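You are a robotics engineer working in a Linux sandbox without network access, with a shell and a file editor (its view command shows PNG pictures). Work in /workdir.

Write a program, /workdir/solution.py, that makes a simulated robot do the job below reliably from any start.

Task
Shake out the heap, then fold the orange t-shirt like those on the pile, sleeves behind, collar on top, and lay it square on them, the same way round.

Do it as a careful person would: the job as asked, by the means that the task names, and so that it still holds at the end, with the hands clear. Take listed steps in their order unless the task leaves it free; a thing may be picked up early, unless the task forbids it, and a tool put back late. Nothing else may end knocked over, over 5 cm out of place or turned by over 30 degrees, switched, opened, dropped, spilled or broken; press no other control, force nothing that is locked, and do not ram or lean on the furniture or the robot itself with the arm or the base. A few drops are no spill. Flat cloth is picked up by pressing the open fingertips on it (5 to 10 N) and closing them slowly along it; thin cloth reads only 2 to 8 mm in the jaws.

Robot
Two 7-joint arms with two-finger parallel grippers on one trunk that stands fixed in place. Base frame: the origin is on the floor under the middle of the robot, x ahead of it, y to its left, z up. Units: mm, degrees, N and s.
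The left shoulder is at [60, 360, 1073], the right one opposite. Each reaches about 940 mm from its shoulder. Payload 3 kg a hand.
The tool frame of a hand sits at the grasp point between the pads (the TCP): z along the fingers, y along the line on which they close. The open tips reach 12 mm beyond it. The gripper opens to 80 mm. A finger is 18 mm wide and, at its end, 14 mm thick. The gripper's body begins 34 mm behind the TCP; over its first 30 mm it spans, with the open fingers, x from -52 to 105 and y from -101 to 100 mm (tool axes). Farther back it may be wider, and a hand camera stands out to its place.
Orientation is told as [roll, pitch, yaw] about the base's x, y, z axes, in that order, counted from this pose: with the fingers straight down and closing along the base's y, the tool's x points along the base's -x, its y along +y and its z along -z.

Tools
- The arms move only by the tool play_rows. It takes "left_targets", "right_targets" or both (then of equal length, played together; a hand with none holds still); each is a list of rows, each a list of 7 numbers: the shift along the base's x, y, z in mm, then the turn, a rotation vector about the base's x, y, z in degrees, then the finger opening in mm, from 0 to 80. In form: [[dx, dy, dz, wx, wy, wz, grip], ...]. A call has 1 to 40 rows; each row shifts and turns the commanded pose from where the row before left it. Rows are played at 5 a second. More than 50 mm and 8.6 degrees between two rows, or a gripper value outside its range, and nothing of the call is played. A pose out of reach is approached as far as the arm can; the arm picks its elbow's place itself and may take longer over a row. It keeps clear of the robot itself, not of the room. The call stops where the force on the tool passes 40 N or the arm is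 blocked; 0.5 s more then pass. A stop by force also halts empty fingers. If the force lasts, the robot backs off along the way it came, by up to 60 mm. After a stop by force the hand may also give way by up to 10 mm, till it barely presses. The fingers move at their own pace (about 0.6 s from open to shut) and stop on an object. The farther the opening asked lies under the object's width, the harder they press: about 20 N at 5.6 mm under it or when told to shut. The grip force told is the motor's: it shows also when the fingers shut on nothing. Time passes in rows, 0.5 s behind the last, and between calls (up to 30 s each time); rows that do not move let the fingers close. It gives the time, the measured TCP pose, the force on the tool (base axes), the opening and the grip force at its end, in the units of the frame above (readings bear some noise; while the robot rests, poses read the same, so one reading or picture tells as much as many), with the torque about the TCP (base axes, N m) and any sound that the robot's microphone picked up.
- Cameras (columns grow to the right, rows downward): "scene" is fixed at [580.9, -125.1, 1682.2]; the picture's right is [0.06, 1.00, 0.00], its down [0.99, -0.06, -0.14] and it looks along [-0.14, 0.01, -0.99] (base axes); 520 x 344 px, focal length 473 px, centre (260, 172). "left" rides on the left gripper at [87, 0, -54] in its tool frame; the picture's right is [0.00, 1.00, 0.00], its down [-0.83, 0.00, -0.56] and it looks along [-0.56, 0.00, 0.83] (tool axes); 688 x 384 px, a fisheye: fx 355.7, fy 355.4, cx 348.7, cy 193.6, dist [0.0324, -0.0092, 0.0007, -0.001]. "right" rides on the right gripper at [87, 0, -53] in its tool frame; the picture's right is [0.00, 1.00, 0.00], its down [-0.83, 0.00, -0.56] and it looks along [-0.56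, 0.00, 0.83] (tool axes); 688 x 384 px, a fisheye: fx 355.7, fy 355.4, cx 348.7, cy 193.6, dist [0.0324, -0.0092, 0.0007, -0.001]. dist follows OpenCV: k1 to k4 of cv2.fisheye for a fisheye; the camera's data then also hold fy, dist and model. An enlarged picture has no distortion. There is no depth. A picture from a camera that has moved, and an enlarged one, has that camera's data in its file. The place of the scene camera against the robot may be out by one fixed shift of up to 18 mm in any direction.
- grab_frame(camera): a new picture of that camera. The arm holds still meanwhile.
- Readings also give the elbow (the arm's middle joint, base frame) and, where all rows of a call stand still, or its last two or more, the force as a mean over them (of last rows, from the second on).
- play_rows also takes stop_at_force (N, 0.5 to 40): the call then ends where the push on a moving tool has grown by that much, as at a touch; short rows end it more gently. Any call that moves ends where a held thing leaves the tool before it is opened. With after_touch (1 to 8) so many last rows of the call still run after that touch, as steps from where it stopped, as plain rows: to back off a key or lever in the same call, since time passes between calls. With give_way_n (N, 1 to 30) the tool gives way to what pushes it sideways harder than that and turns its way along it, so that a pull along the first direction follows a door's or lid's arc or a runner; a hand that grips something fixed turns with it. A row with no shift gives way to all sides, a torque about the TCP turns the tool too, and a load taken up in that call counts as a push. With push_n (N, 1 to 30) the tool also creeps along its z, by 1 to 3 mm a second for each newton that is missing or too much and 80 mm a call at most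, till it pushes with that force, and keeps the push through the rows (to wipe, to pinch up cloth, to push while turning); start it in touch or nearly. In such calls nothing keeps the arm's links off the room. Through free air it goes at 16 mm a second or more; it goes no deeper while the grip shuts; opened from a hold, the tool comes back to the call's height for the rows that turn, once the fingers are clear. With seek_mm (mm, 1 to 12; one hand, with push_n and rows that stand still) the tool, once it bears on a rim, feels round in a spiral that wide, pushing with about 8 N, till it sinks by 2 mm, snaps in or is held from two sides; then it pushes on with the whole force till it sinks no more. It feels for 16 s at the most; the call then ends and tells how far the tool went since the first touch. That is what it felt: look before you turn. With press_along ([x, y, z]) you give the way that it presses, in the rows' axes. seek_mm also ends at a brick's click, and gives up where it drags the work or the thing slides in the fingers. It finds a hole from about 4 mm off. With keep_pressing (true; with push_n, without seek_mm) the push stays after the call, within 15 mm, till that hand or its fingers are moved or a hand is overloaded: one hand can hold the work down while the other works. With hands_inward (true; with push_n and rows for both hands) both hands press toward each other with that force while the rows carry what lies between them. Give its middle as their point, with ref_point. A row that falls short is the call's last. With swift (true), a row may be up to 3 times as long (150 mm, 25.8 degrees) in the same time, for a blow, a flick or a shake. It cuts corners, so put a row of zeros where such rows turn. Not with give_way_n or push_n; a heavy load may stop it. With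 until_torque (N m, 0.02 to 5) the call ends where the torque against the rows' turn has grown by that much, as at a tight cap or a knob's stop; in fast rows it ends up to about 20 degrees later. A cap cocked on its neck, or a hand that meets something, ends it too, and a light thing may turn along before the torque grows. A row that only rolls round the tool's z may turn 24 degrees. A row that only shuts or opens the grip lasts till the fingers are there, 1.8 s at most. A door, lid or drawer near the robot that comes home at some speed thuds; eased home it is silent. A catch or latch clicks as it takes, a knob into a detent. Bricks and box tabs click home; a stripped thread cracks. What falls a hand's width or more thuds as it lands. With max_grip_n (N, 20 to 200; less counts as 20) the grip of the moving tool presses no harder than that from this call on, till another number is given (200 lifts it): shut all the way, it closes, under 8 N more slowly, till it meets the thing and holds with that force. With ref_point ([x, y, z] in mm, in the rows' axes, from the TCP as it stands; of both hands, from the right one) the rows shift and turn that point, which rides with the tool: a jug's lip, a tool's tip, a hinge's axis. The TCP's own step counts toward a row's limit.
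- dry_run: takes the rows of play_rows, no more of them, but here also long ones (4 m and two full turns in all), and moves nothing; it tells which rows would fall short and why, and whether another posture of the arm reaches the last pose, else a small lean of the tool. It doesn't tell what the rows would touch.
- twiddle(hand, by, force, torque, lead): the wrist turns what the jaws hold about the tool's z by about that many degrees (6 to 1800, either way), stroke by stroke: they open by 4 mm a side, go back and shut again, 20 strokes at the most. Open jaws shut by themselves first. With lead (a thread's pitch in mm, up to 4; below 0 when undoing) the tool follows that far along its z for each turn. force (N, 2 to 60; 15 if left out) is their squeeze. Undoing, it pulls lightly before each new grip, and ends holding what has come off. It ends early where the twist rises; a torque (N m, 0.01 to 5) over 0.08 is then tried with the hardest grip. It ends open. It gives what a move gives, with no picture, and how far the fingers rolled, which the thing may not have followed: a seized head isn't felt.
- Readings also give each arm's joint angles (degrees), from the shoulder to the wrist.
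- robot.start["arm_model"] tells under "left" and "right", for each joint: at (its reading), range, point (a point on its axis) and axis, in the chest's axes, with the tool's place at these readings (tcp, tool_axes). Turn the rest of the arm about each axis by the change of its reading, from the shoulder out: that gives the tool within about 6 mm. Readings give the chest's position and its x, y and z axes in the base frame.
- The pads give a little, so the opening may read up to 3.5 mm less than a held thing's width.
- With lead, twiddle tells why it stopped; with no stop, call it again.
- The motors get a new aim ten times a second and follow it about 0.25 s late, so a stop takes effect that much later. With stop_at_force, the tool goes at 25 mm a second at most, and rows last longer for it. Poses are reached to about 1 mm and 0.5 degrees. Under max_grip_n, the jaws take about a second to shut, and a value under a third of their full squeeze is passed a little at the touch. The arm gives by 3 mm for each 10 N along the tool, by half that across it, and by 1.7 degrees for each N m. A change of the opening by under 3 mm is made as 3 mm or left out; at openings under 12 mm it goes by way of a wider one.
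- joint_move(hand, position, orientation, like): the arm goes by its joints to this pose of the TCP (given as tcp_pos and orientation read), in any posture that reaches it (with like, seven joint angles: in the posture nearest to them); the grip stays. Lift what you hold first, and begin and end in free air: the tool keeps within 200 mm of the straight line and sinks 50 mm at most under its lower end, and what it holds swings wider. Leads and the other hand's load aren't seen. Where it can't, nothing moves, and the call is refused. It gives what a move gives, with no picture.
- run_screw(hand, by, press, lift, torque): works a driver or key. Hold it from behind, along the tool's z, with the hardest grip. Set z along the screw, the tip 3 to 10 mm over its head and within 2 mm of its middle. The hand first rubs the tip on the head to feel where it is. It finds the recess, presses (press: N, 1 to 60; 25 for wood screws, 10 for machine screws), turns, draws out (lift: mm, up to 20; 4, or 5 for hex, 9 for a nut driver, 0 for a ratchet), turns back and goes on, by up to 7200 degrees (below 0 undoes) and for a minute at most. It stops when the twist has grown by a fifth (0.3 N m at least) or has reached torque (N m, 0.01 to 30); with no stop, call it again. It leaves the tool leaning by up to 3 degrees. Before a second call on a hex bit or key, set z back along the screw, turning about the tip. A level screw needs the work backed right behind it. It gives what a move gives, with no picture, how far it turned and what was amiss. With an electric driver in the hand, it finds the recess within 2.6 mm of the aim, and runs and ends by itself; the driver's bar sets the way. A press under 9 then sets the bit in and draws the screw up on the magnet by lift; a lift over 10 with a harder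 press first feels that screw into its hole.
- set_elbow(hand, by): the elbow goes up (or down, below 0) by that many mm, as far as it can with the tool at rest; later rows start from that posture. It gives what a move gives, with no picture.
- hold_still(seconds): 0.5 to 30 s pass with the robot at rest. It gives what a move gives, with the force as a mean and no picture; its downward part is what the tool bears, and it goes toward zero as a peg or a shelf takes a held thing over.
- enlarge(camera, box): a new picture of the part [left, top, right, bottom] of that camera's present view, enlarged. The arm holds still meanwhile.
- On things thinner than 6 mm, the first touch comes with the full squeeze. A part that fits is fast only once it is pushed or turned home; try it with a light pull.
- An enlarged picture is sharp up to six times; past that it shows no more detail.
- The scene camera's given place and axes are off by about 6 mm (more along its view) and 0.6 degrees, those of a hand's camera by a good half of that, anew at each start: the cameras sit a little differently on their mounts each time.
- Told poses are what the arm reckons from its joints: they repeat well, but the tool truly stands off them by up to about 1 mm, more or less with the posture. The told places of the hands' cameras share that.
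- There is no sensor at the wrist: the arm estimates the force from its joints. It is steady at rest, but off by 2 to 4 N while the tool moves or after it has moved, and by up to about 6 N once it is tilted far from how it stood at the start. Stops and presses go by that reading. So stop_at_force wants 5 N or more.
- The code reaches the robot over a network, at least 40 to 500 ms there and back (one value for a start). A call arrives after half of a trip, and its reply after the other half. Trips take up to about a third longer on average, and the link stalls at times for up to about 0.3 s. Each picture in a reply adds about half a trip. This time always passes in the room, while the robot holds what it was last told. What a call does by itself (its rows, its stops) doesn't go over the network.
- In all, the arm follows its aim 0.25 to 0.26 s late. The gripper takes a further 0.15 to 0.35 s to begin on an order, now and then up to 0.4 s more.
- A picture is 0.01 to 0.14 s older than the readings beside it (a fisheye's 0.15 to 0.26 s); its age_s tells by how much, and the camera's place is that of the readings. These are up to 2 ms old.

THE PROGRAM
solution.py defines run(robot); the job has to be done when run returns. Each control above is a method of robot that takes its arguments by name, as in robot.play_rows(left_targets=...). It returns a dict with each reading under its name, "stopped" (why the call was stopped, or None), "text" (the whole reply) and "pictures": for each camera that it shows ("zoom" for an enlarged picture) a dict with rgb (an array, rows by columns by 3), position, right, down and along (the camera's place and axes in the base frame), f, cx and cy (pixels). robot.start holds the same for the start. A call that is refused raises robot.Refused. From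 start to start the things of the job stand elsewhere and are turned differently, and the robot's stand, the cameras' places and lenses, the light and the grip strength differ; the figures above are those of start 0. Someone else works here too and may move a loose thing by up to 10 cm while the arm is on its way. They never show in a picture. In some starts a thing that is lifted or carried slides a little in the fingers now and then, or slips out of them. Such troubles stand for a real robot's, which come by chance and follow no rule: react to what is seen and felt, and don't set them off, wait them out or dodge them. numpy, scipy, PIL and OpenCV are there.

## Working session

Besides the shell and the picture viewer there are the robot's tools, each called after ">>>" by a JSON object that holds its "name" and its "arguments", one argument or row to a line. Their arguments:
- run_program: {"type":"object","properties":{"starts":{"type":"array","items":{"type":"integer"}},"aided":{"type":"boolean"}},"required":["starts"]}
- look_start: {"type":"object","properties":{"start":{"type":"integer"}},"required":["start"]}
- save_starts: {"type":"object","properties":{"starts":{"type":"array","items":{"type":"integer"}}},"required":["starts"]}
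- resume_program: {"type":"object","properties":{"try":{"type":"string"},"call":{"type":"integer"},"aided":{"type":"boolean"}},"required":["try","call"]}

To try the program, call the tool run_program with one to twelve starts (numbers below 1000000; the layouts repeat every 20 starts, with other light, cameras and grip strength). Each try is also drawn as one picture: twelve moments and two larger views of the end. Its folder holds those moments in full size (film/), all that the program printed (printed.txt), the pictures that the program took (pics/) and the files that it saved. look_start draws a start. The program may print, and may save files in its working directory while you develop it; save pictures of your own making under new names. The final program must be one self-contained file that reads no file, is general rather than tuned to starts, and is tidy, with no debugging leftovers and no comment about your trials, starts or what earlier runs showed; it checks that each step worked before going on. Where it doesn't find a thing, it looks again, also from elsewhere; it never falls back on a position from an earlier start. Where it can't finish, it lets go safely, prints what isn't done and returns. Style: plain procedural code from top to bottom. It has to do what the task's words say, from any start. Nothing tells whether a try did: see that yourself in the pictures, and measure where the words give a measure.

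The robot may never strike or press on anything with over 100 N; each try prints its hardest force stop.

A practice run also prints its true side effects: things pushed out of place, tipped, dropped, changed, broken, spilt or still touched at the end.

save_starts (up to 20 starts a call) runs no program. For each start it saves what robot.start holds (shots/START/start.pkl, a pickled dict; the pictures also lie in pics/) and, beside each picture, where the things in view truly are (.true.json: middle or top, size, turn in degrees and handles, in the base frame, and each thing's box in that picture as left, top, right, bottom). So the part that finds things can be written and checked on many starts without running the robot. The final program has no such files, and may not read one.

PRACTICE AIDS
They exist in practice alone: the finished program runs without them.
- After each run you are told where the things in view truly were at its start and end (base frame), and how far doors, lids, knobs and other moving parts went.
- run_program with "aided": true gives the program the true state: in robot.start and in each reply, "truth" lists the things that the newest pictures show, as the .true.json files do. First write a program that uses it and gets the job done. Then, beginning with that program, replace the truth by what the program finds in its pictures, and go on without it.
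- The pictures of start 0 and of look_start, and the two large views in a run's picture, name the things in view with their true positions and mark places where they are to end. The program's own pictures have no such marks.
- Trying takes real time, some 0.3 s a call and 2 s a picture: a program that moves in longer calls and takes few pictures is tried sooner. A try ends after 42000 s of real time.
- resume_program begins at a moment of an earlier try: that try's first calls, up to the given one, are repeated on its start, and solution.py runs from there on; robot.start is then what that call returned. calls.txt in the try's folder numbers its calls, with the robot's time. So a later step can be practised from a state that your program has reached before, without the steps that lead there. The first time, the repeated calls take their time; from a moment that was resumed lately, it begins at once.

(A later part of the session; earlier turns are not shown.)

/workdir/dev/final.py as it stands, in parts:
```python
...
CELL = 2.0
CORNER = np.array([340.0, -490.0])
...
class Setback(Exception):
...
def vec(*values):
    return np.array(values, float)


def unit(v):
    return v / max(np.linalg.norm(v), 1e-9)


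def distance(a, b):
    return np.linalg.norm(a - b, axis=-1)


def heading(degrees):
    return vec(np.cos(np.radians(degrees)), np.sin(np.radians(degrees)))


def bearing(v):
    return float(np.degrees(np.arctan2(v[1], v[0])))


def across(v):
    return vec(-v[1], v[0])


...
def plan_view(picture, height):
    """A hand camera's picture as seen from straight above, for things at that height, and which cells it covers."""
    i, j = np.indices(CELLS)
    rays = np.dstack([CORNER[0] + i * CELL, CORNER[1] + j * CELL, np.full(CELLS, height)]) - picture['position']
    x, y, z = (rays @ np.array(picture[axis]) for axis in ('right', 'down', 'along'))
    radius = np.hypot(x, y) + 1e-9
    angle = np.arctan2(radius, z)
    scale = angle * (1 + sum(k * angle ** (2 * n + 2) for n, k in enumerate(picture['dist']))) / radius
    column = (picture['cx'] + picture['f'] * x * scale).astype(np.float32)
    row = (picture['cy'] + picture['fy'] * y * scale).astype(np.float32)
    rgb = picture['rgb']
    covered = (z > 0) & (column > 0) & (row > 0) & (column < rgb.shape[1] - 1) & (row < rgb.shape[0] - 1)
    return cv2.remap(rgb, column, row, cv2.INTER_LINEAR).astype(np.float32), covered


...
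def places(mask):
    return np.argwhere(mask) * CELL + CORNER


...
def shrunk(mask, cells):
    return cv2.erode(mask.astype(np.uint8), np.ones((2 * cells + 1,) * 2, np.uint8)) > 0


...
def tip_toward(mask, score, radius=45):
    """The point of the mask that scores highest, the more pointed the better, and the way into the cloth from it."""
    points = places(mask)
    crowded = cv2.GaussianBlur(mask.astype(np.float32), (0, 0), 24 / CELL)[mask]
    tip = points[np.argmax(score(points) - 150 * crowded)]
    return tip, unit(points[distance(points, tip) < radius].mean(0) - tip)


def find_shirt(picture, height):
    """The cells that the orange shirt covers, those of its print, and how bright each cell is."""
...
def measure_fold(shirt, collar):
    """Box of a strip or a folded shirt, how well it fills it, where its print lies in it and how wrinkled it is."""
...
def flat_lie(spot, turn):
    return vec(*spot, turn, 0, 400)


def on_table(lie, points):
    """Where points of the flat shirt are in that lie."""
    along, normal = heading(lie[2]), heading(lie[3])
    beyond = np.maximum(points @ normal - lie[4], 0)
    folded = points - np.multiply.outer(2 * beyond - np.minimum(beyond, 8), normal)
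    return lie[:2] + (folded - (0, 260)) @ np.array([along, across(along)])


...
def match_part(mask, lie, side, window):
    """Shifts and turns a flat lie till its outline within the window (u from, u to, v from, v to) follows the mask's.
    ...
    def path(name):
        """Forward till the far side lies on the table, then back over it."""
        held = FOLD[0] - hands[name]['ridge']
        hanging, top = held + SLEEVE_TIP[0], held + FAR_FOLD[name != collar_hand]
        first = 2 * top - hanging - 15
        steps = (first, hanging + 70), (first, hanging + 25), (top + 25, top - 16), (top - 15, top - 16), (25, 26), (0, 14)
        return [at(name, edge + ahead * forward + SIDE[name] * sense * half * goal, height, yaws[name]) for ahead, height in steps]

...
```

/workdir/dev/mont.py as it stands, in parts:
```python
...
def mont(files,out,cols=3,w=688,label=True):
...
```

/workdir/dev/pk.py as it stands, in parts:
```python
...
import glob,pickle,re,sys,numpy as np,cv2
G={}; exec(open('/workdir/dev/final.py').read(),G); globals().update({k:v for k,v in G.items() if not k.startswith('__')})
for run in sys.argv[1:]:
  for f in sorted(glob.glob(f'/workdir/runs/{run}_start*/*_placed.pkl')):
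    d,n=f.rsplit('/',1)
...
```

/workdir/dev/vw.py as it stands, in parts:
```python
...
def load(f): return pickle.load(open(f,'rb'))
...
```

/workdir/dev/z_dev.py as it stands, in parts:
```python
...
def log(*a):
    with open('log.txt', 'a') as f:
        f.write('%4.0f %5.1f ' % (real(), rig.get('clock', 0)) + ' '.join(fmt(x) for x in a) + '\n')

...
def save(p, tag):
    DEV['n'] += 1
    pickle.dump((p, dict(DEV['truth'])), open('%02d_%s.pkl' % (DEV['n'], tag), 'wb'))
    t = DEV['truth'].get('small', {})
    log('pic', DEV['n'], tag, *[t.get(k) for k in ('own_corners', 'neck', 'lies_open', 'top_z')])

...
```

```bash
cd /workdir; for r in 006 007 008 009 010 011 012 013 014; do d=$(ls -d runs/${r}_start* | head -1); echo "== $r $(ls -d runs/${r}_start* | wc -l)"; grep -h -A1 "^def .*\(half\|pile\|double\)" $d/solution.py | grep '"""' | cut -c1-170; done
```

```text
== 006 12
== 007 1
== 008 1
== 009 12
== 010 12
== 011 12
    """Lifts the strip by the middle of both its edges and lays it down double, collar on top."""
== 012 12
    """Lifts the strip by the middle of both its edges and lays it down double, collar on top."""
    """(point, direction) along which the trailing point is to go."""
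== 013 12
    """Middle, collar direction, length and width of the blue shirt on top of the pile."""
    """Lifts the strip by the middle of both its edges and lays it down double, collar on top."""
    """Slides the pile with both fingertips of a hand, from a spot on one of its faces."""
== 014 6
    """Middle, collar direction, length and width of the blue shirt on top of the pile."""
    """Lifts the strip by the middle of both its edges and lays it down double, collar on top."""
    """Slides the pile with both fingertips of a hand, from a spot on one of its faces."""
```

```bash
cd /workdir; for r in 001 002 003 004 006 007 008 009 010; do d=$(ls -d runs/${r}_start* | head -1); echo "== $r $(ls -d runs/${r}_start* | wc -l) $(grep -h '^def ' $d/solution.py | sed 's/def //; s/(.*//' | tail -22 | tr '\n' ' ')"; done; ls runs/009_start*/ | head -50 | tr '\n' ' '
```

```text
== 001 0 
== 002 1 
== 003 1 ori take begin brief path play snap run 
== 004 4 ori take begin brief path play snap truth wrap pinch run 
== 006 12 ori take begin brief path play snap truth wrap pinch layout pinch2 hang_pose watch_pose catch both go lay run 
== 007 1 run 
== 008 1 run 
== 009 12 turn_over lay_and_fold fold_other_side box_of end_of swing_strip side_by_side part_hands fold_in_half fmt log note play save picture_from peek stage begin choose_way view_pile transport run 
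== 010 12 turn_over lay_and_fold fold_other_side box_of end_of swing_strip side_by_side part_hands fold_in_half fmt log note play save picture_from peek stage begin face_up view_pile transport run 
runs/009_start0/: 01_heap.pkl 02_heap.pkl 03_heap.pkl 04_heap.pkl 05_end.pkl calls.txt film film.png log.txt pics printed.txt solution.py  runs/009_start1/: 01_heap.pkl 02_heap.pkl 03_heap.pkl 04_heap.pkl 05_end.pkl calls.txt film film.png log.txt pics printed.txt solution.py  runs/009_start10/: 01_heap.pkl 02_heap.pkl 03_heap.pkl 04_spread.pkl 05_heap.pkl 06_heap.pkl 07_end.pkl calls.txt film film.png log.txt pics printed.txt solution.py  runs/009_start11/: 01_heap.pkl 02_heap.pkl 03_heap.pkl 04_spread.pkl 05_heap.pkl ls: cannot access 'runs/001_start*': No such file or directory
ls: cannot access 'runs/001_start*': No such file or directory
grep: /solution.py: No such file or directory
grep: runs/002_start1/solution.py: No such file or directory
```

```bash
cd /workdir; cat > /tmp/pl.py <<'E'
import sys,glob; sys.path.insert(0,'/workdir/dev')
from vw import *
T=[]
for k in (20,22,23,37):
    f=sorted(glob.glob('/workdir/runs/016_start%d/*_pile.pkl'%k))
    for g in (f[0],f[2]):
        p,t=load(g); P=t['folde_top']; c=np.array(P['centre'][:2]); print(k,P['centre'],P['size'],P['yaw'],t['folde']['centre'],t['folde']['size'],t['folde']['yaw'])
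        im=plan_view(p,774)[0].astype(np.uint8)[...,::-1].copy()
        w=heading(P['yaw']+90)
        i,j=((c-CORNER)/CELL); M=cv2.getRotationMatrix2D((float(j),float(i)),180-(P['yaw']+90),3); M[:,2]+=np.array([230-j,230-i])
        im=cv2.warpAffine(im,M,(460,460),flags=cv2.INTER_CUBIC)
        cv2.rectangle(im,(int(230-94.5*1.5),int(230-114.5*1.5)),(int(230+94.5*1.5),int(230+114.5*1.5)),(255,255,255),1)
        T.append(im)
mont(T,'/tmp/m.png',4,460)
E
python3 /tmp/pl.py
```

```text
20 [594.0, 463.0, 771.0] [189.0, 229.0, 21.0] -66.0 [606.0, 460.0, 750.0] [189.0, 229.0, 21.0] -69.0
20 [581.0, 309.0, 771.0] [189.0, 229.0, 21.0] -88.0 [599.0, 312.0, 750.0] [189.0, 229.0, 21.0] -88.0
22 [650.0, 445.0, 771.0] [189.0, 229.0, 21.0] -92.0 [661.0, 435.0, 750.0] [189.0, 229.0, 21.0] -95.0
22 [606.0, 296.0, 771.0] [189.0, 229.0, 21.0] -93.0 [621.0, 295.0, 750.0] [189.0, 229.0, 21.0] -94.0
23 [632.0, 390.0, 771.0] [189.0, 229.0, 21.0] -58.0 [644.0, 386.0, 750.0] [189.0, 229.0, 21.0] -60.0
23 [635.0, 234.0, 771.0] [189.0, 229.0, 21.0] -85.0 [652.0, 240.0, 750.0] [189.0, 229.0, 21.0] -85.0
37 [604.0, 434.0, 771.0] [189.0, 229.0, 21.0] -64.0 [616.0, 429.0, 750.0] [189.0, 229.0, 21.0] -66.0
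37 [597.0, 289.0, 771.0] [189.0, 229.0, 21.0] -88.0 [615.0, 292.0, 750.0] [189.0, 229.0, 21.0] -88.0
```

View /tmp/m.png

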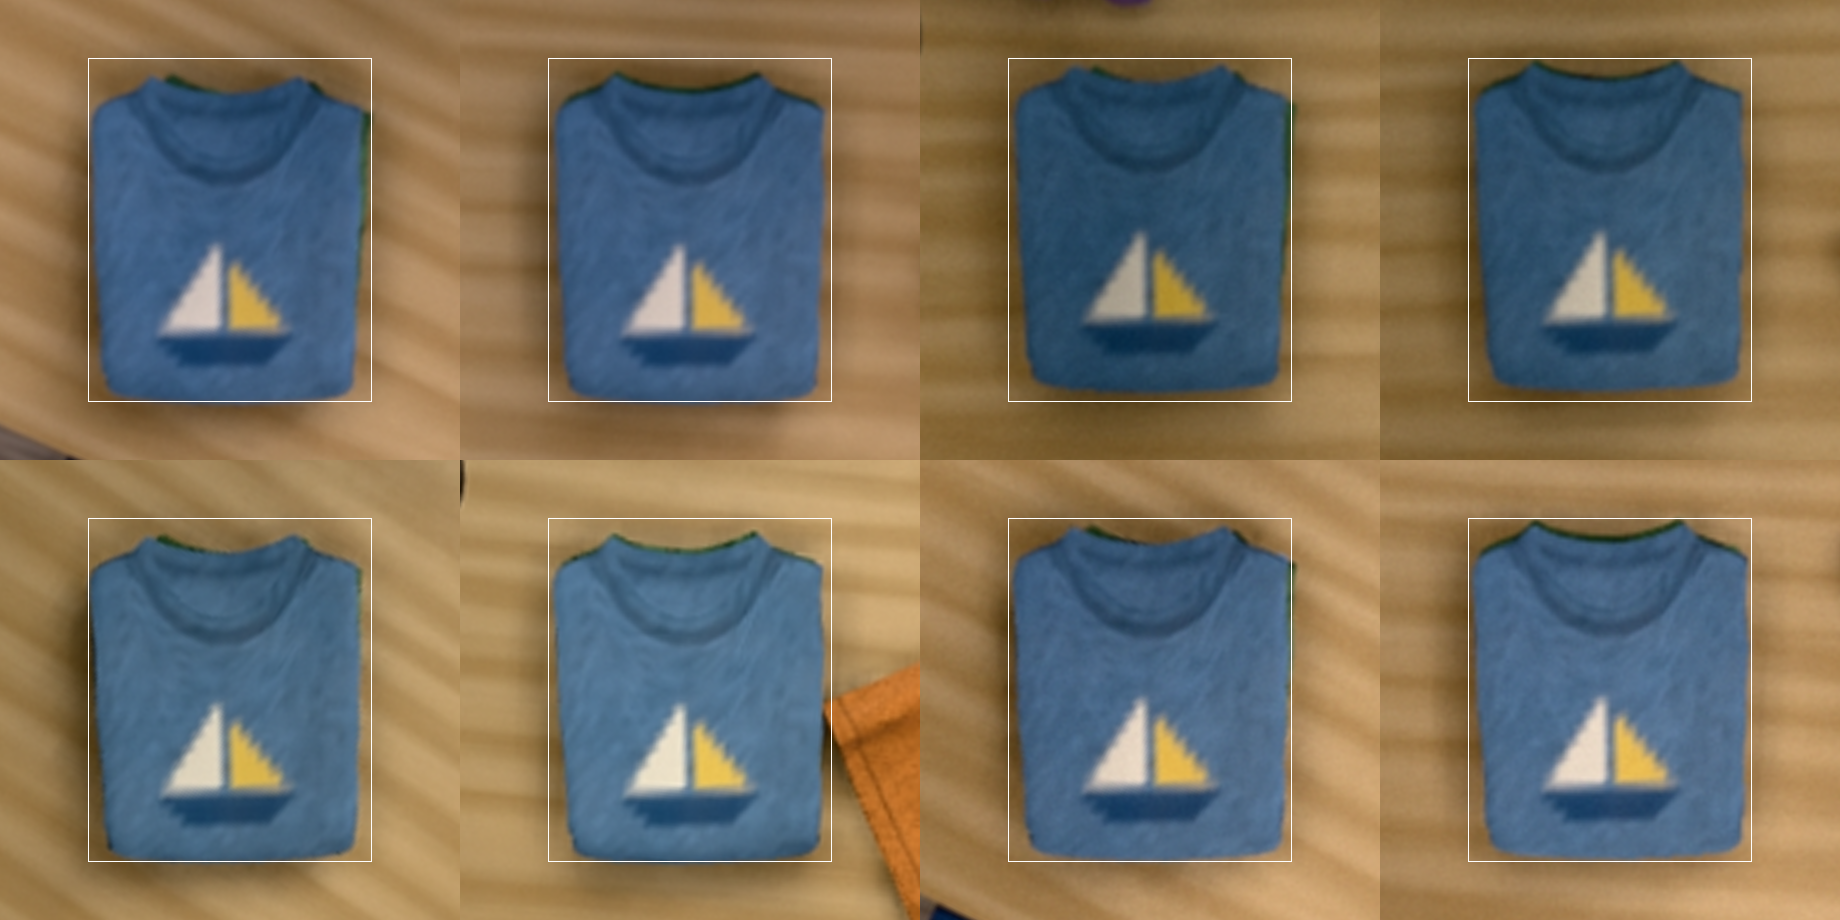

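```bash
cd /workdir; ls runs/016_start34/*.pkl runs/016_start31/*.pkl runs/016_start25/*.pkl | sed 's/.*start//' | tr '\n' ' '; set -f; BOX=10,290,10,420 python3 dev/vw.py 7 270 '016_start34/1[6-9]' '016_start34/2' '016_start31/1[7-9]' '016_start31/2' '016_start25/1[7-9]' '016_start25/2'
```

```text
.pkl 25/02_heap.pkl 25/03_heap.pkl 25/04_spread.pkl 25/05_spread.pkl 25/06_spread.pkl 25/07_strip.pkl 25/08_pile.pkl 25/09_pile.pkl 25/10_pile.pkl 25/11_placed.pkl 25/12_slant_left.pkl 25/13_off.pkl 25/14_off.pkl 25/15_off.pkl 25/16_off.pkl 25/17_back.pkl 25/18_end.pkl 25/19_heap.pkl 25/20_heap.pkl 25/21_spread.pkl 25/22_spread.pkl 25/23_side.pkl 25/24_heap.pkl 25/25_heap.pkl 25/26_spread.pkl 25/27_heap.pkl 25/28_heap.pkl .pkl 31/02_heap.pkl 31/03_spread.pkl 31/04_spread.pkl 31/05_spread.pkl 31/06_strip.pkl 31/07_spread.pkl 31/08_strip.pkl 31/09_spread.pkl 31/10_spread.pkl 31/11_spread.pkl 31/12_strip.pkl 31/13_spread.pkl 31/14_spread.pkl 31/15_spread.pkl 31/16_spread.pkl 31/17_heap.pkl 31/18_heap.pkl 31/19_heap.pkl 31/20_heap.pkl 31/21_heap.pkl 31/22_heap.pkl 31/23_heap.pkl 31/24_heap.pkl .pkl 34/02_heap.pkl 34/03_spread.pkl 34/04_spread.pkl 34/05_strip.pkl 34/06_spread.pkl 34/07_strip.pkl 34/08_pile.pkl 34/09_pile.pkl 34/10_pile.pkl 34/11_placed.pkl 34/12_slant_left.pkl 34/13_off.pkl 34/14_off.pkl 34/15_off.pkl 34/16_off.pkl 34/17_back.pkl 34/18_end.pkl 34/19_heap.pkl 34/20_heap.pkl 34/21_heap.pkl 34/22_spread.pkl 34/23_heap.pkl 34/24_heap.pkl 34/25_heap.pkl 34/26_spread.pkl 34/27_heap.pkl 34/28_heap.pkl 
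```

View /tmp/m.png

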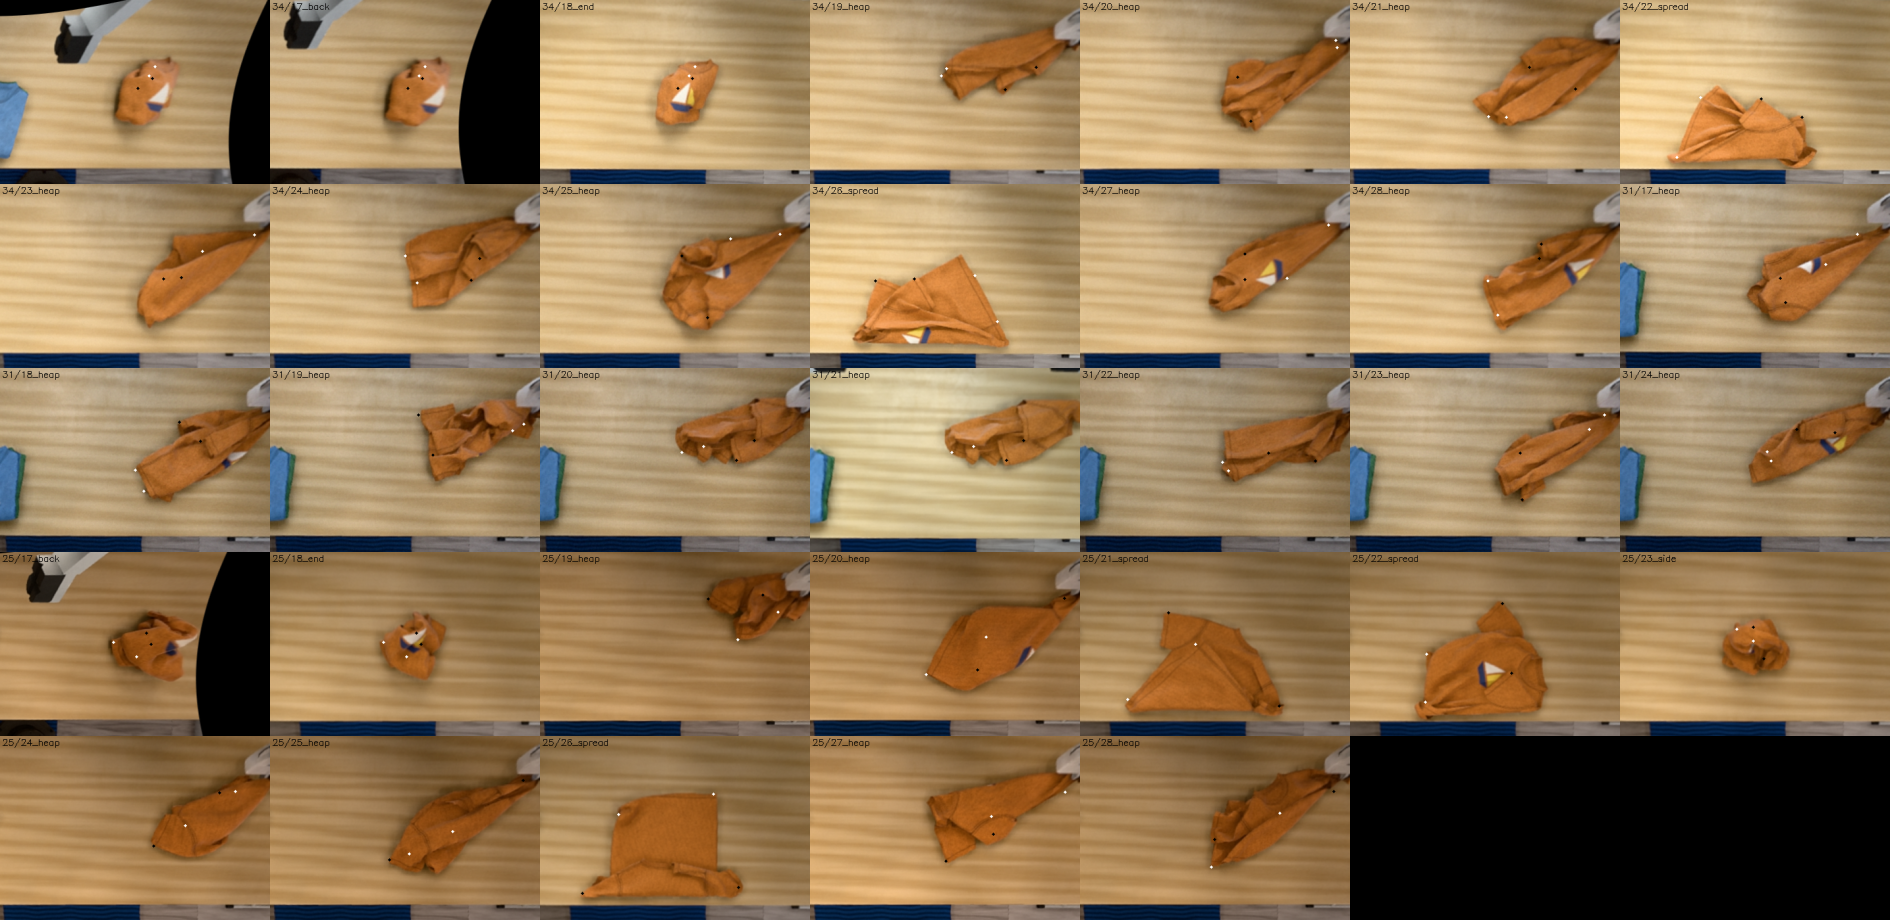

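```bash
cd /workdir; cat > dev/rp.py <<'E'
"""rope lengths in sequence"""
import glob,pickle,re,sys,numpy as np,cv2
G={}; exec(open('/workdir/dev/final.py').read(),G); globals().update({k:v for k,v in G.items() if not k.startswith('__')})
for run in sys.argv[1:]:
  for d in sorted(glob.glob(f'/workdir/runs/{run}_start*')):
    out=[]; last=''
    for f in sorted(glob.glob(d+'/*.pkl'),key=lambda f:int(f.split('/')[-1].split('_')[0])):
        tag=f.split('/')[-1][:-4].split('_',1)[1]
        if tag not in('heap','spread','strip','placed'): continue
        p,T=pickle.load(open(f,'rb'))[:2]
        if tag=='heap':
            if p['position'][1]<0: out.append('.'); continue
            try: m=find_shirt(p,746)['mask']
            except Exception: continue
            h=vec(770,-425); tip,_=tip_toward(m,lambda q:distance(q,h)); a=across(unit(tip-h)); w=np.ptp((places(m)-h)@a)
            out.append('%.0f/%.0f'%(distance(tip,h),w))
        elif tag=='spread' and last=='heap': out.append('(%.2f)'%T['small']['lies_open'])
        elif tag=='spread': out.append('[%.2f]'%T['small']['lies_open'])
        elif tag!='spread': out.append(tag[0].upper())
        last=tag
    print(d.split('/')[-1].replace('_start','/').ljust(6),' '.join(out))
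E
python3 dev/rp.py 013 014 015 016
```

```text
013/0  . 466/161 (0.69) [0.84] S P
013/1  . 410/165 469/182 (0.69) [0.82] S
013/10 . 430/213 463/238 (0.62) [0.63]
013/13 . 418/196 455/229 (0.59) . 473/209 (0.66) [0.88] S
013/17 . 437/165 483/175 (0.65) [0.75] [0.85] S
013/18 . 401/218 442/190 (0.48) . 461/164 (0.74)
013/2  . 457/220 (0.69) [0.86] S P
013/3  . 462/251 (0.65) [0.84]
013/4  . 398/230 401/151 442/195 (0.67) [0.85] S
013/6  . 368/158 383/163 442/193 (0.40) . 415/233 445/169 (0.46)
013/8  . 417/176 444/188 (0.71) . 459/220 (0.55)
013/9  . 464/207 (0.55) [0.73] [0.65] [0.81]
014/0  
014/17 
014/2  
014/3  
014/4  
014/7  
015/0  [0.20] 471/164 (0.69) [0.82] S P [0.21] 402/205 444/224 (0.55) [0.87] [0.76] S P
015/1  [0.18] 403/184 450/179 (0.67) [0.81] S P [0.22] 234/216 434/196 (0.61)
015/10 [0.18] 400/223 442/168 (0.56) [0.59] [0.57] 444/174 440/260 (0.55) [0.83] [0.82] S P
015/13 [0.21] 415/200 444/232 (0.54) [0.39] 366/184 368/166 444/193 (0.67) [0.78] S P
015/17 [0.18] 400/165 417/182 399/209 470/161 (0.58) [0.83] S P
015/18 [0.18] 413/197 475/181 (0.61) [0.75] S P [0.19] 379/234 493/243 (0.65) [0.67]
015/2  [0.20] 465/205 (0.69) [0.85] S P [0.19] 391/159 430/143 (0.38)
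015/3  [0.20] 470/204 (0.65) [0.84] S P
015/4  [0.18] 403/200 418/150 454/189 (0.74) 444/254 456/196 (0.65) [0.76] S P
015/6  [0.18] 398/158 463/174 (0.63) [0.69] [0.84] [0.88] S P
015/8  [0.18] 434/230 487/181 (0.69) [0.81] [0.88] S P
015/9  [0.18] 457/177 (0.54) [0.58] [0.62] 472/232 (0.69) [0.85] S P
016/20 466/131 (0.64) [0.86] S P 430/183 469/214 (0.61) [0.83] S P
016/21 462/161 (0.57) [0.76] [0.81] S [0.66] [0.81] S [0.73] S [0.69] S P
016/22 461/230 (0.66) [0.86] S P 397/189 433/182 (0.68) [0.75] S P
016/23 474/205 (0.70) [0.88] S [0.78] S [0.70] S [0.69] S P
016/25 425/209 458/238 (0.55) [0.87] [0.81] S P 267/204 474/219 (0.63) [0.61] 360/180 474/203 (0.70) 428/228 448/187
016/27 425/196 437/182 (0.59) 462/246 (0.65) [0.84] S [0.76] S P
016/29 458/175 (0.55) [0.69] [0.66] [0.83] [0.78] S [0.72] S [0.65] S [0.63] [0.84] S [0.72]
016/31 461/186 (0.61) [0.62] [0.83] S [0.80] S [0.72] [0.69] [0.75] S [0.70] [0.69] [0.73] [0.71] 433/218 402/198 335/258 364/191 . 378/208 387/170 422/146
016/32 470/175 (0.69) [0.87] S [0.78] S [0.69] S [0.69] S P
016/33 422/210 428/219 (0.51) 428/204 438/210 (0.54) [0.38] 460/243 (0.68) [0.83] S [0.78] [0.72] S [0.71]
016/34 468/183 (0.68) [0.86] S [0.78] S P 382/170 391/212 431/219 (0.46) 431/205 408/218 449/261 (0.56) 438/169 431/202
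016/37 424/226 478/219 (0.64) [0.70] [0.87] S [0.78] S P
```

```bash
cd /workdir; awk '/STAGE back/{f=1} f' runs/016_start27/log.txt | cut -c1-330 | head -16; grep -h "^.\{11\}home" runs/016_start*/log.txt | cut -c1-120
```

```text
5326 346.7 STAGE back
5346 352.8     glide<slide_pile<push_pile_home L [505,262,810] miss 1 gap 79.9 F [0,-1,2] J [11,22,13,137,-73,53,-27]
5355 355.6     glide<slide_pile<push_pile_home L [506,264,759] miss 1 gap 79.9 F [1,0,2] J [12,30,11,134,-77,52,-22]
5394 357.8    STOP glide<slide_pile<push_pile_home a move was stopped: stopped in row 8 (left hand): the force on the tool passed its limit at 40 N (the readings are from after the stop); the commanded pose is now the measured one [l,[550,323,764]]
5394 357.8 SETBACK a move was stopped: stopped in row 8 (left hand): the force on the tool passed its limit at 40 N (the readings are from after the stop); the commanded pose is now the measured one
5421 360.1     glide<let_go<set_down L [550,323,888] miss 1 gap 40.1 F [1,0,0] J [6,12,10,137,-68,51,-42]
5430 364.1     glide<set_down<recover L [681,440,1081] miss 1 gap 79.9 F [0,-1,-2] J [-8,13,1,100,0,67,-7] R [680,-439,1080] miss 1 gap 79.9 F [-1,0,0] J [0,13,-8,100,2,67,-8]
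5434 365.8     glide<stand_by<view_near L [614,444,1158] miss 1 gap 79.9 F [3,-1,0] J [-7,22,1,73,-4,114,-8] R [680,-440,1080] miss 0 gap 79.9 F [-1,0,0] J [0,13,-8,100,2,66,-9]
5438 367.0 pic 16 back [[726,447,787],[667,341,789],[677,435,808],[666,384,786]] [728,397,773] 0.280 818
5450 372.1     glide<slide_pile<push_pile_home L [572,291,810] miss 0 gap 79.9 F [0,-1,1] J [9,28,10,126,-68,55,-32]
5457 375.0     glide<slide_pile<push_pile_home L [572,291,758] miss 1 gap 79.9 F [1,1,3] J [8,36,10,122,-72,55,-28]
5492 377.0     glide<slide_pile<push_pile_home L [593,361,768] miss 2 gap 79.9 F [2,-3,2] J [4,34,5,124,-81,48,-31]
5504 378.9     glide<slide_pile<push_pile_home L [578,321,940] miss 1 gap 79.9 F [0,-1,0] J [5,9,11,133,-62,55,-50]
5509 382.1     glide<stand_by<view_near L [614,444,1158] miss 1 gap 79.9 F [2,-1,0] J [-6,22,-1,73,-4,115,-8] R [679,-440,1080] miss 1 gap 79.9 F [2,0,0] J [0,13,-8,100,2,67,-8]
5513 383.3 pic 17 back [[737,502,787],[682,395,789],[688,489,808],[680,437,786]] [741,452,773] 0.280 818
5513 383.3 home [643,453,-20.0] [638,471,-18.4] [619,465,-19.0]
2792 220.8 home [586,462,24.6] [572,461,26.6] [580,463,26.0]
6265 439.6 home [586,462,24.6] [564,476,25.5] [576,460,26.0]
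6612 453.8 home [591,470,-28.2] [604,481,-27.1] [599,467,-27.0]
3495 245.8 home [649,443,-0.000] [648,446,1.2] [649,447,1.0]
7012 489.8 home [649,443,-0.000] [649,452,3.9] [636,448,1.0]
6425 403.2 home [624,388,33.7] [614,392,33.0] [618,387,35.0]
3890 289.8 home [628,479,-18.1] [622,485,-16.3] [623,483,-17.0]
7652 567.8 home [628,479,-18.1] [622,485,-16.3] [623,483,-17.0]
5513 383.3 home [643,453,-20.0] [638,471,-18.4] [619,465,-19.0]
7815 501.2 home None None [593,415,-9.0]
8412 669.5 home None None [564,382,-2.0]
6126 384.2 home [566,471,-11.3] [561,479,-6.8] [566,473,-10.0]
7706 513.6 home None None [647,392,9.0]
4421 286.7 home [637,506,-12.8] [631,514,-10.6] [633,510,-11.0]
7739 560.0 home [637,506,-12.8] [631,514,-10.6] [633,510,-11.0]
5386 322.6 home [602,431,26.6] [585,426,32.7] [588,426,28.0]
```

```bash
cd /workdir; grep -h -B4 -A3 "STOP press" runs/016_start22/log.txt | cut -c1-330; grep -h "glide<slide_pile<push" runs/016_start*/log.txt | sed 's/.*home//' | awk 'NR%4==3' | cut -c1-120
```

```text
1100  73.5 lie [522,-54.5,225,315,-94.1] 0.069
1100  73.5 STAGE side
1107  78.2     glide<press_and_close<pinch L [442,214,865] miss 1 gap 58.0 F [0,-1,-1] J [1,1,20,154,-2,25,-44] R [692,-44.6,865] miss 1 gap 57.9 F [0,0,0] J [13,43,17,88,-15,52,-100]
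1113  79.5     glide<press_and_close<pinch L [444,212,766] miss 1 gap 58.0 F [-1,-1,0] J [7,21,9,151,-20,9,-31] R [693,-44.3,766] miss 1 gap 57.9 F [0,2,1] J [14,54,15,85,-18,44,-99]
1178  83.0    STOP press_and_close<pinch<lay_flat a move was stopped: stopped in row 11 (left hand): the force on the tool passed its limit at 51 N (the readings are from after the stop); the commanded pose is now the measured one [l,[442,212,752]] [r,[694,-43.3,756]]
1201  84.1     press_and_close<pinch<lay_flat L [443,211,752] miss 0 gap 3.8 F [-1,0,1] J [10,23,7,150,-22,7,-30] R [694,-43.1,756] miss 1 gap 3.6 F [1,0,3] J [15,55,15,84,-18,43,-99]
1226  85.2     press_and_close<pinch<lay_flat L [442,212,769] miss 1 gap 3.8 F [-2,-2,-2] J [7,20,10,151,-20,9,-31] R [694,-43.5,772] miss 2 gap 3.6 F [-1,1,0] J [14,53,15,85,-18,44,-99]
1226  85.2 PINCH side 23.0 58.0 7 [l,3.8] [r,3.6]
 L [630,368,768] miss 1 gap 79.8 F [0,0,3] J [8,47,2,98,-39,71,-30]
 L [626,365,768] miss 2 gap 79.8 F [0,0,2] J [3,46,8,98,-44,73,-28]
 L [520,389,766] miss 1 gap 79.9 F [-3,0,-2] J [-44,38,48,140,-109,65,-27]
 L [636,340,768] miss 2 gap 79.8 F [-3,-4,3] J [-14,47,30,106,-73,73,-29]
 L [634,341,768] miss 1 gap 79.6 F [-4,-4,6] J [10,42,2,108,-56,59,-35]
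 L [687,304,768] miss 3 gap 79.5 F [0,-5,4] J [12,60,2,71,-30,86,-30]
 L [577,385,768] miss 2 gap 80.0 F [0,-5,4] J [-2,32,8,127,-84,48,-29]
 a move was stopped: stopped in row 8 (left hand): the force on the tool passed its limit at 40 N (the readings are from
 L [578,321,940] miss 1 gap 79.9 F [0,-1,0] J [5,9,11,133,-62,55,-50]
 L [518,328,939] miss 1 gap 79.6 F [1,-1,0] J [6,3,11,140,-55,59,-45]
 L [589,363,939] miss 1 gap 79.6 F [-2,-2,0] J [2,11,9,130,-60,57,-50]
 L [670,297,939] miss 1 gap 79.6 F [2,-1,-1] J [12,38,6,84,-34,93,-37]
```

```bash
cd /workdir; cat > /tmp/nk.py <<'E'
import glob,pickle,re,sys,numpy as np,cv2
G={}; exec(open('/workdir/dev/final.py').read(),G); globals().update({k:v for k,v in G.items() if not k.startswith('__')})
def horns(mask,m):
    c=m['collar']; o=across(c)
    uv=(places(mask)-m['middle'])@np.array([o,c]).T
    us=np.arange(-110,111,2.)
    prof=np.array([uv[np.abs(uv[:,0]-u)<1.5,1].max(initial=-999) for u in us])
    best=[]
    for d in np.arange(-40,41,2.):
        sel=(np.abs(us-d)<70)&(prof>m['length']/2-45)
        model=np.interp(np.abs(us-d),[0,30,54,140],[420,420,432,386])[sel]
        A=np.c_[np.ones(sel.sum()),us[sel]]
        r=prof[sel]-model; r-=A@np.linalg.lstsq(A,r,rcond=None)[0]
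        best.append((np.abs(r).mean(),d))
    return min(best)
def seam(s,m):
    c=m['collar']; o=across(c)
    L=s['light']; hp=cv2.GaussianBlur(L,(0,0),0.7)-cv2.GaussianBlur(L,(0,0),2.0); hp=hp*shrunk(s['mask'],2)
    a=np.radians(np.arange(-80,81,4.)); best=[]
    for rw,rd in ((58,52),(58,60),(64,56),(52,52)):
      for d in np.arange(-40,41,2.):
        for e in np.arange(-30,11,2.):
            P=m['middle']+np.outer(d+rw*np.sin(a),o)+np.outer(m['length']/2+e-rd*np.cos(a),c)
            q=((P-CORNER)/CELL).astype(np.float32)
            best.append((cv2.remap(hp,q[None,:,1],q[None,:,0],cv2.INTER_LINEAR).mean()*100,d,e,rw,rd))
    return min(best)
for kind,z in (('strip',750),('placed',797)):
  R=[]
  for f in sorted(glob.glob(f'/workdir/runs/01[56]_start*/*_{kind}.pkl')):
    p,T=pickle.load(open(f,'rb')); s=find_shirt(p,z); nk=np.array(T['small']['neck'][:2]); m=measure_fold(s,nk-places(s['mask']).mean(0))
    c=m['collar']; o=across(c); tr=(nk-m['middle'])@o
    lie=flat_lie(m['middle']+(m['length']/2-172)*c,bearing(c)-90)
    l2,ap=match_part(s['mask'],lie,1,(-72,72,390,460))
    a=(on_table(l2,vec(0,425))-m['middle'])@o
    h=horns(s['mask'],m); sm=seam(s,m)
    R.append((tr,a,h[1],sm[1],m['print'][1] if np.isfinite(m['print'][1]) else 0))
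    if kind=='placed': print(f.split('start')[1][:6],'true %+.0f match %+.0f (%.1f) horns %+.0f (%.1f) seam %+.0f'%(tr,a,ap,h[1],h[0],sm[1]),np.round(sm,1))
  R=np.array(R); E=R[:,1:]-R[:,:1]
  print(kind,len(R),'true sd',R[:,0].std().round(1),'err mean',E.mean(0).round(1),'sd',E.std(0).round(1),'max',np.abs(E).max(0).round())
E
python3 /tmp/nk.py
```

```text
strip 45 true sd 11.4 err mean [-1.4 -1.3 -2.7 -1.1] sd [ 8.8  9.3  8.3 12.2] max [33. 40. 37. 44.]
0/20_p true +12 match +12 (2.9) horns +12 (3.1) seam +14 [-4.1 14.  -4.  58.  52. ]
0/50_p true -17 match -17 (2.8) horns -14 (3.2) seam -26 [ -4.2 -26.   -6.   52.   52. ]
1/22_p true +8 match +8 (1.4) horns +8 (1.4) seam -2 [-4. -2.  4. 58. 60.]
10/38_ true -15 match -17 (1.6) horns -18 (1.6) seam -10 [ -3.9 -10.   -6.   58.   52. ]
13/35_ true -9 match -15 (2.5) horns -14 (2.7) seam -14 [ -4.2 -14.    2.   58.   52. ]
17/29_ true +13 match +5 (2.5) horns +6 (2.3) seam +0 [-3.3  0.  -6.  52.  52. ]
18/23_ true +18 match +18 (1.3) horns +18 (1.3) seam +10 [-3.1 10.  -4.  58.  52. ]
2/20_p true +2 match +1 (1.1) horns +0 (1.2) seam +4 [-3.2  4.   0.  58.  60. ]
3/22_p true -3 match -1 (1.7) horns +0 (1.7) seam +2 [-2.8  2.  -2.  58.  52. ]
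4/31_p true -14 match -13 (1.0) horns -14 (1.0) seam -2 [-3.2 -2.   6.  58.  60. ]
6/31_p true +19 match +13 (2.3) horns +12 (2.4) seam +10 [-3.6 10.  -2.  58.  60. ]
8/27_p true +1 match +5 (1.5) horns +6 (1.6) seam +0 [-4.2  0.  -2.  58.  60. ]
9/32_p true +4 match -1 (3.3) horns +0 (3.7) seam +0 [ -3.8   0.  -16.   52.   52. ]
20/09_ true +10 match +12 (2.1) horns +12 (2.2) seam +10 [-3.9 10.  -2.  58.  52. ]
20/25_ true +30 match +27 (2.9) horns +28 (2.9) seam +16 [-3. 16. -6. 52. 52.]
21/17_ true -12 match -8 (1.7) horns -8 (1.7) seam -8 [-4.3 -8.  -8.  58.  52. ]
22/09_ true +6 match +2 (2.0) horns +2 (2.2) seam +6 [-4.1  6.  -6.  58.  52. ]
22/25_ true +20 match +15 (2.5) horns +18 (2.7) seam -4 [ -1.7  -4.  -10.   52.   52. ]
23/15_ true -21 match -19 (1.9) horns -18 (2.0) seam -28 [ -4.7 -28.   -2.   58.   52. ]
25/11_ true +1 match +2 (1.9) horns +2 (2.1) seam -8 [-4.1 -8.   2.  58.  60. ]
27/14_ true +12 match +11 (1.3) horns +10 (1.4) seam +8 [-3.5  8.   4.  58.  52. ]
32/15_ true -19 match -19 (1.5) horns -18 (1.6) seam -18 [ -4.8 -18.   -6.   58.   52. ]
34/11_ true -22 match -20 (1.3) horns -20 (1.3) seam -18 [ -2.3 -18.    0.   58.   52. ]
37/13_ true +13 match +12 (1.2) horns +12 (1.3) seam +10 [ -4.5  10.  -12.   52.   52. ]
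placed 24 true sd 14.4 err mean [-0.9 -0.6 -3.5 -3.3] sd [ 3.1  3.2  7.6 12.6] max [ 7.  7. 24. 27.]
```

```bash
cd /workdir; sed -i "s/if kind=='placed': print(f.split('start')\[1\]\[:6\],/if kind=='strip': print(f.split('start')[1][:6],'fill %.3f'%m['fill'],/; s/,np.round(sm,1))/)/; s/(('strip',750),('placed',797))/(('strip',750),)/" /tmp/nk.py; python3 /tmp/nk.py | sort -k3 | cut -c1-70
```

```text
33/12_ fill 0.838 true -16 match +16 (4.4) horns +24 (3.6) seam -18
33/15_ fill 0.904 true -9 match +18 (4.2) horns +18 (4.3) seam +28
21/06_ fill 0.919 true -13 match -6 (3.3) horns -8 (3.4) seam -4
27/08_ fill 0.920 true -19 match -19 (1.7) horns -20 (1.7) seam -26
13/24_ fill 0.923 true +5 match +3 (1.3) horns +2 (1.3) seam -4
4/22_s fill 0.925 true -1 match -1 (2.3) horns -2 (2.1) seam +10
29/10_ fill 0.927 true -10 match -8 (2.0) horns -8 (2.0) seam -10
10/29_ fill 0.939 true -13 match -8 (2.9) horns -10 (2.8) seam -4
31/12_ fill 0.940 true +5 match -3 (1.2) horns -4 (1.0) seam -4
9/21_s fill 0.941 true +10 match +9 (3.3) horns +10 (3.4) seam +2
29/12_ fill 0.941 true -20 match -14 (2.0) horns -14 (2.0) seam -18
27/10_ fill 0.943 true +16 match +10 (2.4) horns +14 (1.7) seam +8
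0/41_s fill 0.943 true -14 match -16 (3.6) horns -20 (3.8) seam -24
37/07_ fill 0.943 true -16 match -16 (1.1) horns -18 (1.0) seam -20
25/07_ fill 0.945 true +7 match -7 (3.4) horns -4 (3.1) seam -6
6/19_s fill 0.947 true +6 match -7 (4.1) horns -6 (4.2) seam -2
21/13_ fill 0.947 true -6 match -11 (1.4) horns -12 (1.3) seam -8
18/14_ fill 0.949 true +8 match +9 (1.8) horns +10 (1.9) seam +0
29/15_ fill 0.949 true -1 match +6 (1.6) horns +6 (1.4) seam +2
21/09_ fill 0.951 true +24 match +15 (2.7) horns +20 (1.9) seam +20
34/07_ fill 0.952 true -6 match -14 (1.4) horns -14 (1.4) seam -10
21/11_ fill 0.953 true +3 match -3 (1.3) horns -4 (1.3) seam +2
22/21_ fill 0.957 true +8 match -4 (3.1) horns -4 (3.1) seam +4
34/05_ fill 0.959 true +17 match +11 (1.5) horns +10 (1.6) seam +12
31/06_ fill 0.959 true +23 match +16 (1.7) horns +16 (1.6) seam +16
17/18_ fill 0.959 true +9 match -1 (3.3) horns +2 (3.0) seam -4
8/16_s fill 0.961 true +12 match +6 (1.8) horns +6 (1.9) seam +4
20/21_ fill 0.961 true +19 match +6 (3.4) horns +8 (3.4) seam +2
23/09_ fill 0.961 true -12 match -14 (1.1) horns -14 (1.1) seam -16
29/08_ fill 0.963 true +1 match +4 (1.6) horns +6 (1.7) seam -4
0/11_s fill 0.964 true +5 match +1 (1.6) horns +0 (1.6) seam +2
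1/13_s fill 0.964 true -3 match +8 (2.0) horns +8 (2.3) seam -4
32/05_ fill 0.965 true +9 match +5 (1.1) horns +6 (1.2) seam +6
32/07_ fill 0.967 true -5 match -10 (1.1) horns -10 (1.2) seam -4
32/11_ fill 0.968 true -7 match -12 (1.2) horns -12 (1.2) seam -14
20/05_ fill 0.969 true +4 match +7 (1.4) horns +8 (1.4) seam +8
22/05_ fill 0.969 true +6 match +6 (1.5) horns +4 (1.6) seam +6
23/11_ fill 0.970 true -15 match -17 (1.0) horns -18 (1.0) seam -18
31/08_ fill 0.971 true +4 match -5 (1.3) horns -6 (1.3) seam -4
3/11_s fill 0.971 true -5 match -4 (2.1) horns -6 (2.2) seam +0
23/05_ fill 0.972 true +14 match +13 (1.3) horns +12 (1.2) seam +14
32/09_ fill 0.973 true -7 match -11 (1.2) horns -12 (1.2) seam -12
37/09_ fill 0.976 true +16 match +15 (1.8) horns +16 (1.8) seam +8
2/11_s fill 0.976 true +5 match +1 (1.5) horns +0 (1.5) seam +0
23/07_ fill 0.976 true -7 match -9 (1.1) horns -10 (1.2) seam -8
strip 45 true sd 11.4 err mean [-1.4 -1.3 -2.7 -1.1] sd [ 8.8  9.3  8.
```

```bash
cd /workdir; python3 - <<'E'
import glob,re,pickle,numpy as np
rows=[]
for d in sorted(glob.glob('runs/01[56]_start*')):
    g=None; kind=''
    for l in open(d+'/log.txt'):
        if 'STAGE relay' in l: kind='R'
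        if 'PINCH side ' in l: g=[float(x) for x in re.findall(r',([\d.]+)\]',l)]; res=[]
        m=re.search(r'pic \d+ spread .* ([\d.]+) \d+\s*$',l)
        if m and g: rows.append((min(g),max(g),float(m.group(1)),kind or 'L',d[5:].replace('_start','/'))); g=None; kind=''
rows.sort()
print(' | '.join('%.1f %.1f %.2f%s'%r[:4] for r in rows))
for d in sorted(glob.glob('runs/01[356]_start*')):
    F=sorted(glob.glob(d+'/*.pkl')); P=[]
    for f in F:
        if '_pile' in f: break
        t=pickle.load(open(f,'rb'))[1].get('folde_top')
        if t: P.append(t['centre'][:2])
    if P and np.ptp(np.array(P),axis=0).max()>3: print(d,P[0],P[-1])
E
```

```text
1.7 5.0 0.81L | 1.7 6.1 0.70L | 1.8 3.2 0.83L | 2.0 2.2 0.75L | 2.0 3.5 0.81L | 2.0 3.6 0.69L | 2.0 3.6 0.88L | 2.0 6.2 0.72R | 2.2 3.1 0.76L | 2.2 3.2 0.73L | 2.2 3.8 0.61L | 2.2 4.0 0.69L | 2.3 4.8 0.84L | 2.3 5.8 0.85L | 2.4 3.6 0.70R | 2.5 2.9 0.72R | 2.5 7.6 0.62L | 2.6 5.8 0.87L | 2.7 3.2 0.87L | 3.0 3.2 0.62L | 3.0 3.6 0.71L | 3.0 4.2 0.86L | 3.1 3.6 0.85L | 3.1 3.9 0.83L | 3.1 4.0 0.81L | 3.1 7.1 0.78R | 3.2 3.6 0.69L | 3.2 5.4 0.72R | 3.2 6.1 0.78R | 3.2 6.5 0.65R | 3.2 8.7 0.57L | 3.4 3.7 0.86L | 3.5 3.8 0.69R | 3.5 3.8 0.88L | 3.5 4.1 0.59L | 3.5 4.1 0.82L | 3.5 4.2 0.78L | 3.5 4.5 0.76L | 3.5 5.5 0.75L | 3.5 5.5 0.83L | 3.6 3.6 0.78L | 3.6 3.8 0.83L | 3.6 3.8 0.86L | 3.6 4.0 0.69R | 3.6 4.0 0.84L | 3.7 5.1 0.75L | 3.8 3.8 0.81L | 3.8 4.0 0.76L | 3.8 4.5 0.82L | 3.8 5.1 0.88L | 3.8 5.5 0.69R | 3.9 5.1 0.83L | 3.9 5.5 0.81L | 4.0 4.0 0.66L | 4.0 4.0 0.69L | 4.0 6.8 0.70R | 4.0 7.2 0.63R | 4.0 7.5 0.78R | 4.1 4.1 0.67L | 4.1 4.1 0.72L | 4.1 5.1 0.78R | 4.2 4.2 0.58L | 4.2 4.4 0.69R | 4.2 5.1 0.73R | 4.2 6.7 0.70L | 4.3 4.5 0.87L | 4.4 4.4 0.66R | 4.4 6.0 0.80R | 4.5 6.1 0.87L | 4.6 5.9 0.84L | 4.8 6.1 0.71R |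 4.9 6.5 0.78R | 5.1 5.1 0.83L | 5.1 5.1 0.84L | 5.4 5.4 0.38L | 6.2 6.2 0.39L | 6.8 6.8 0.76R
```

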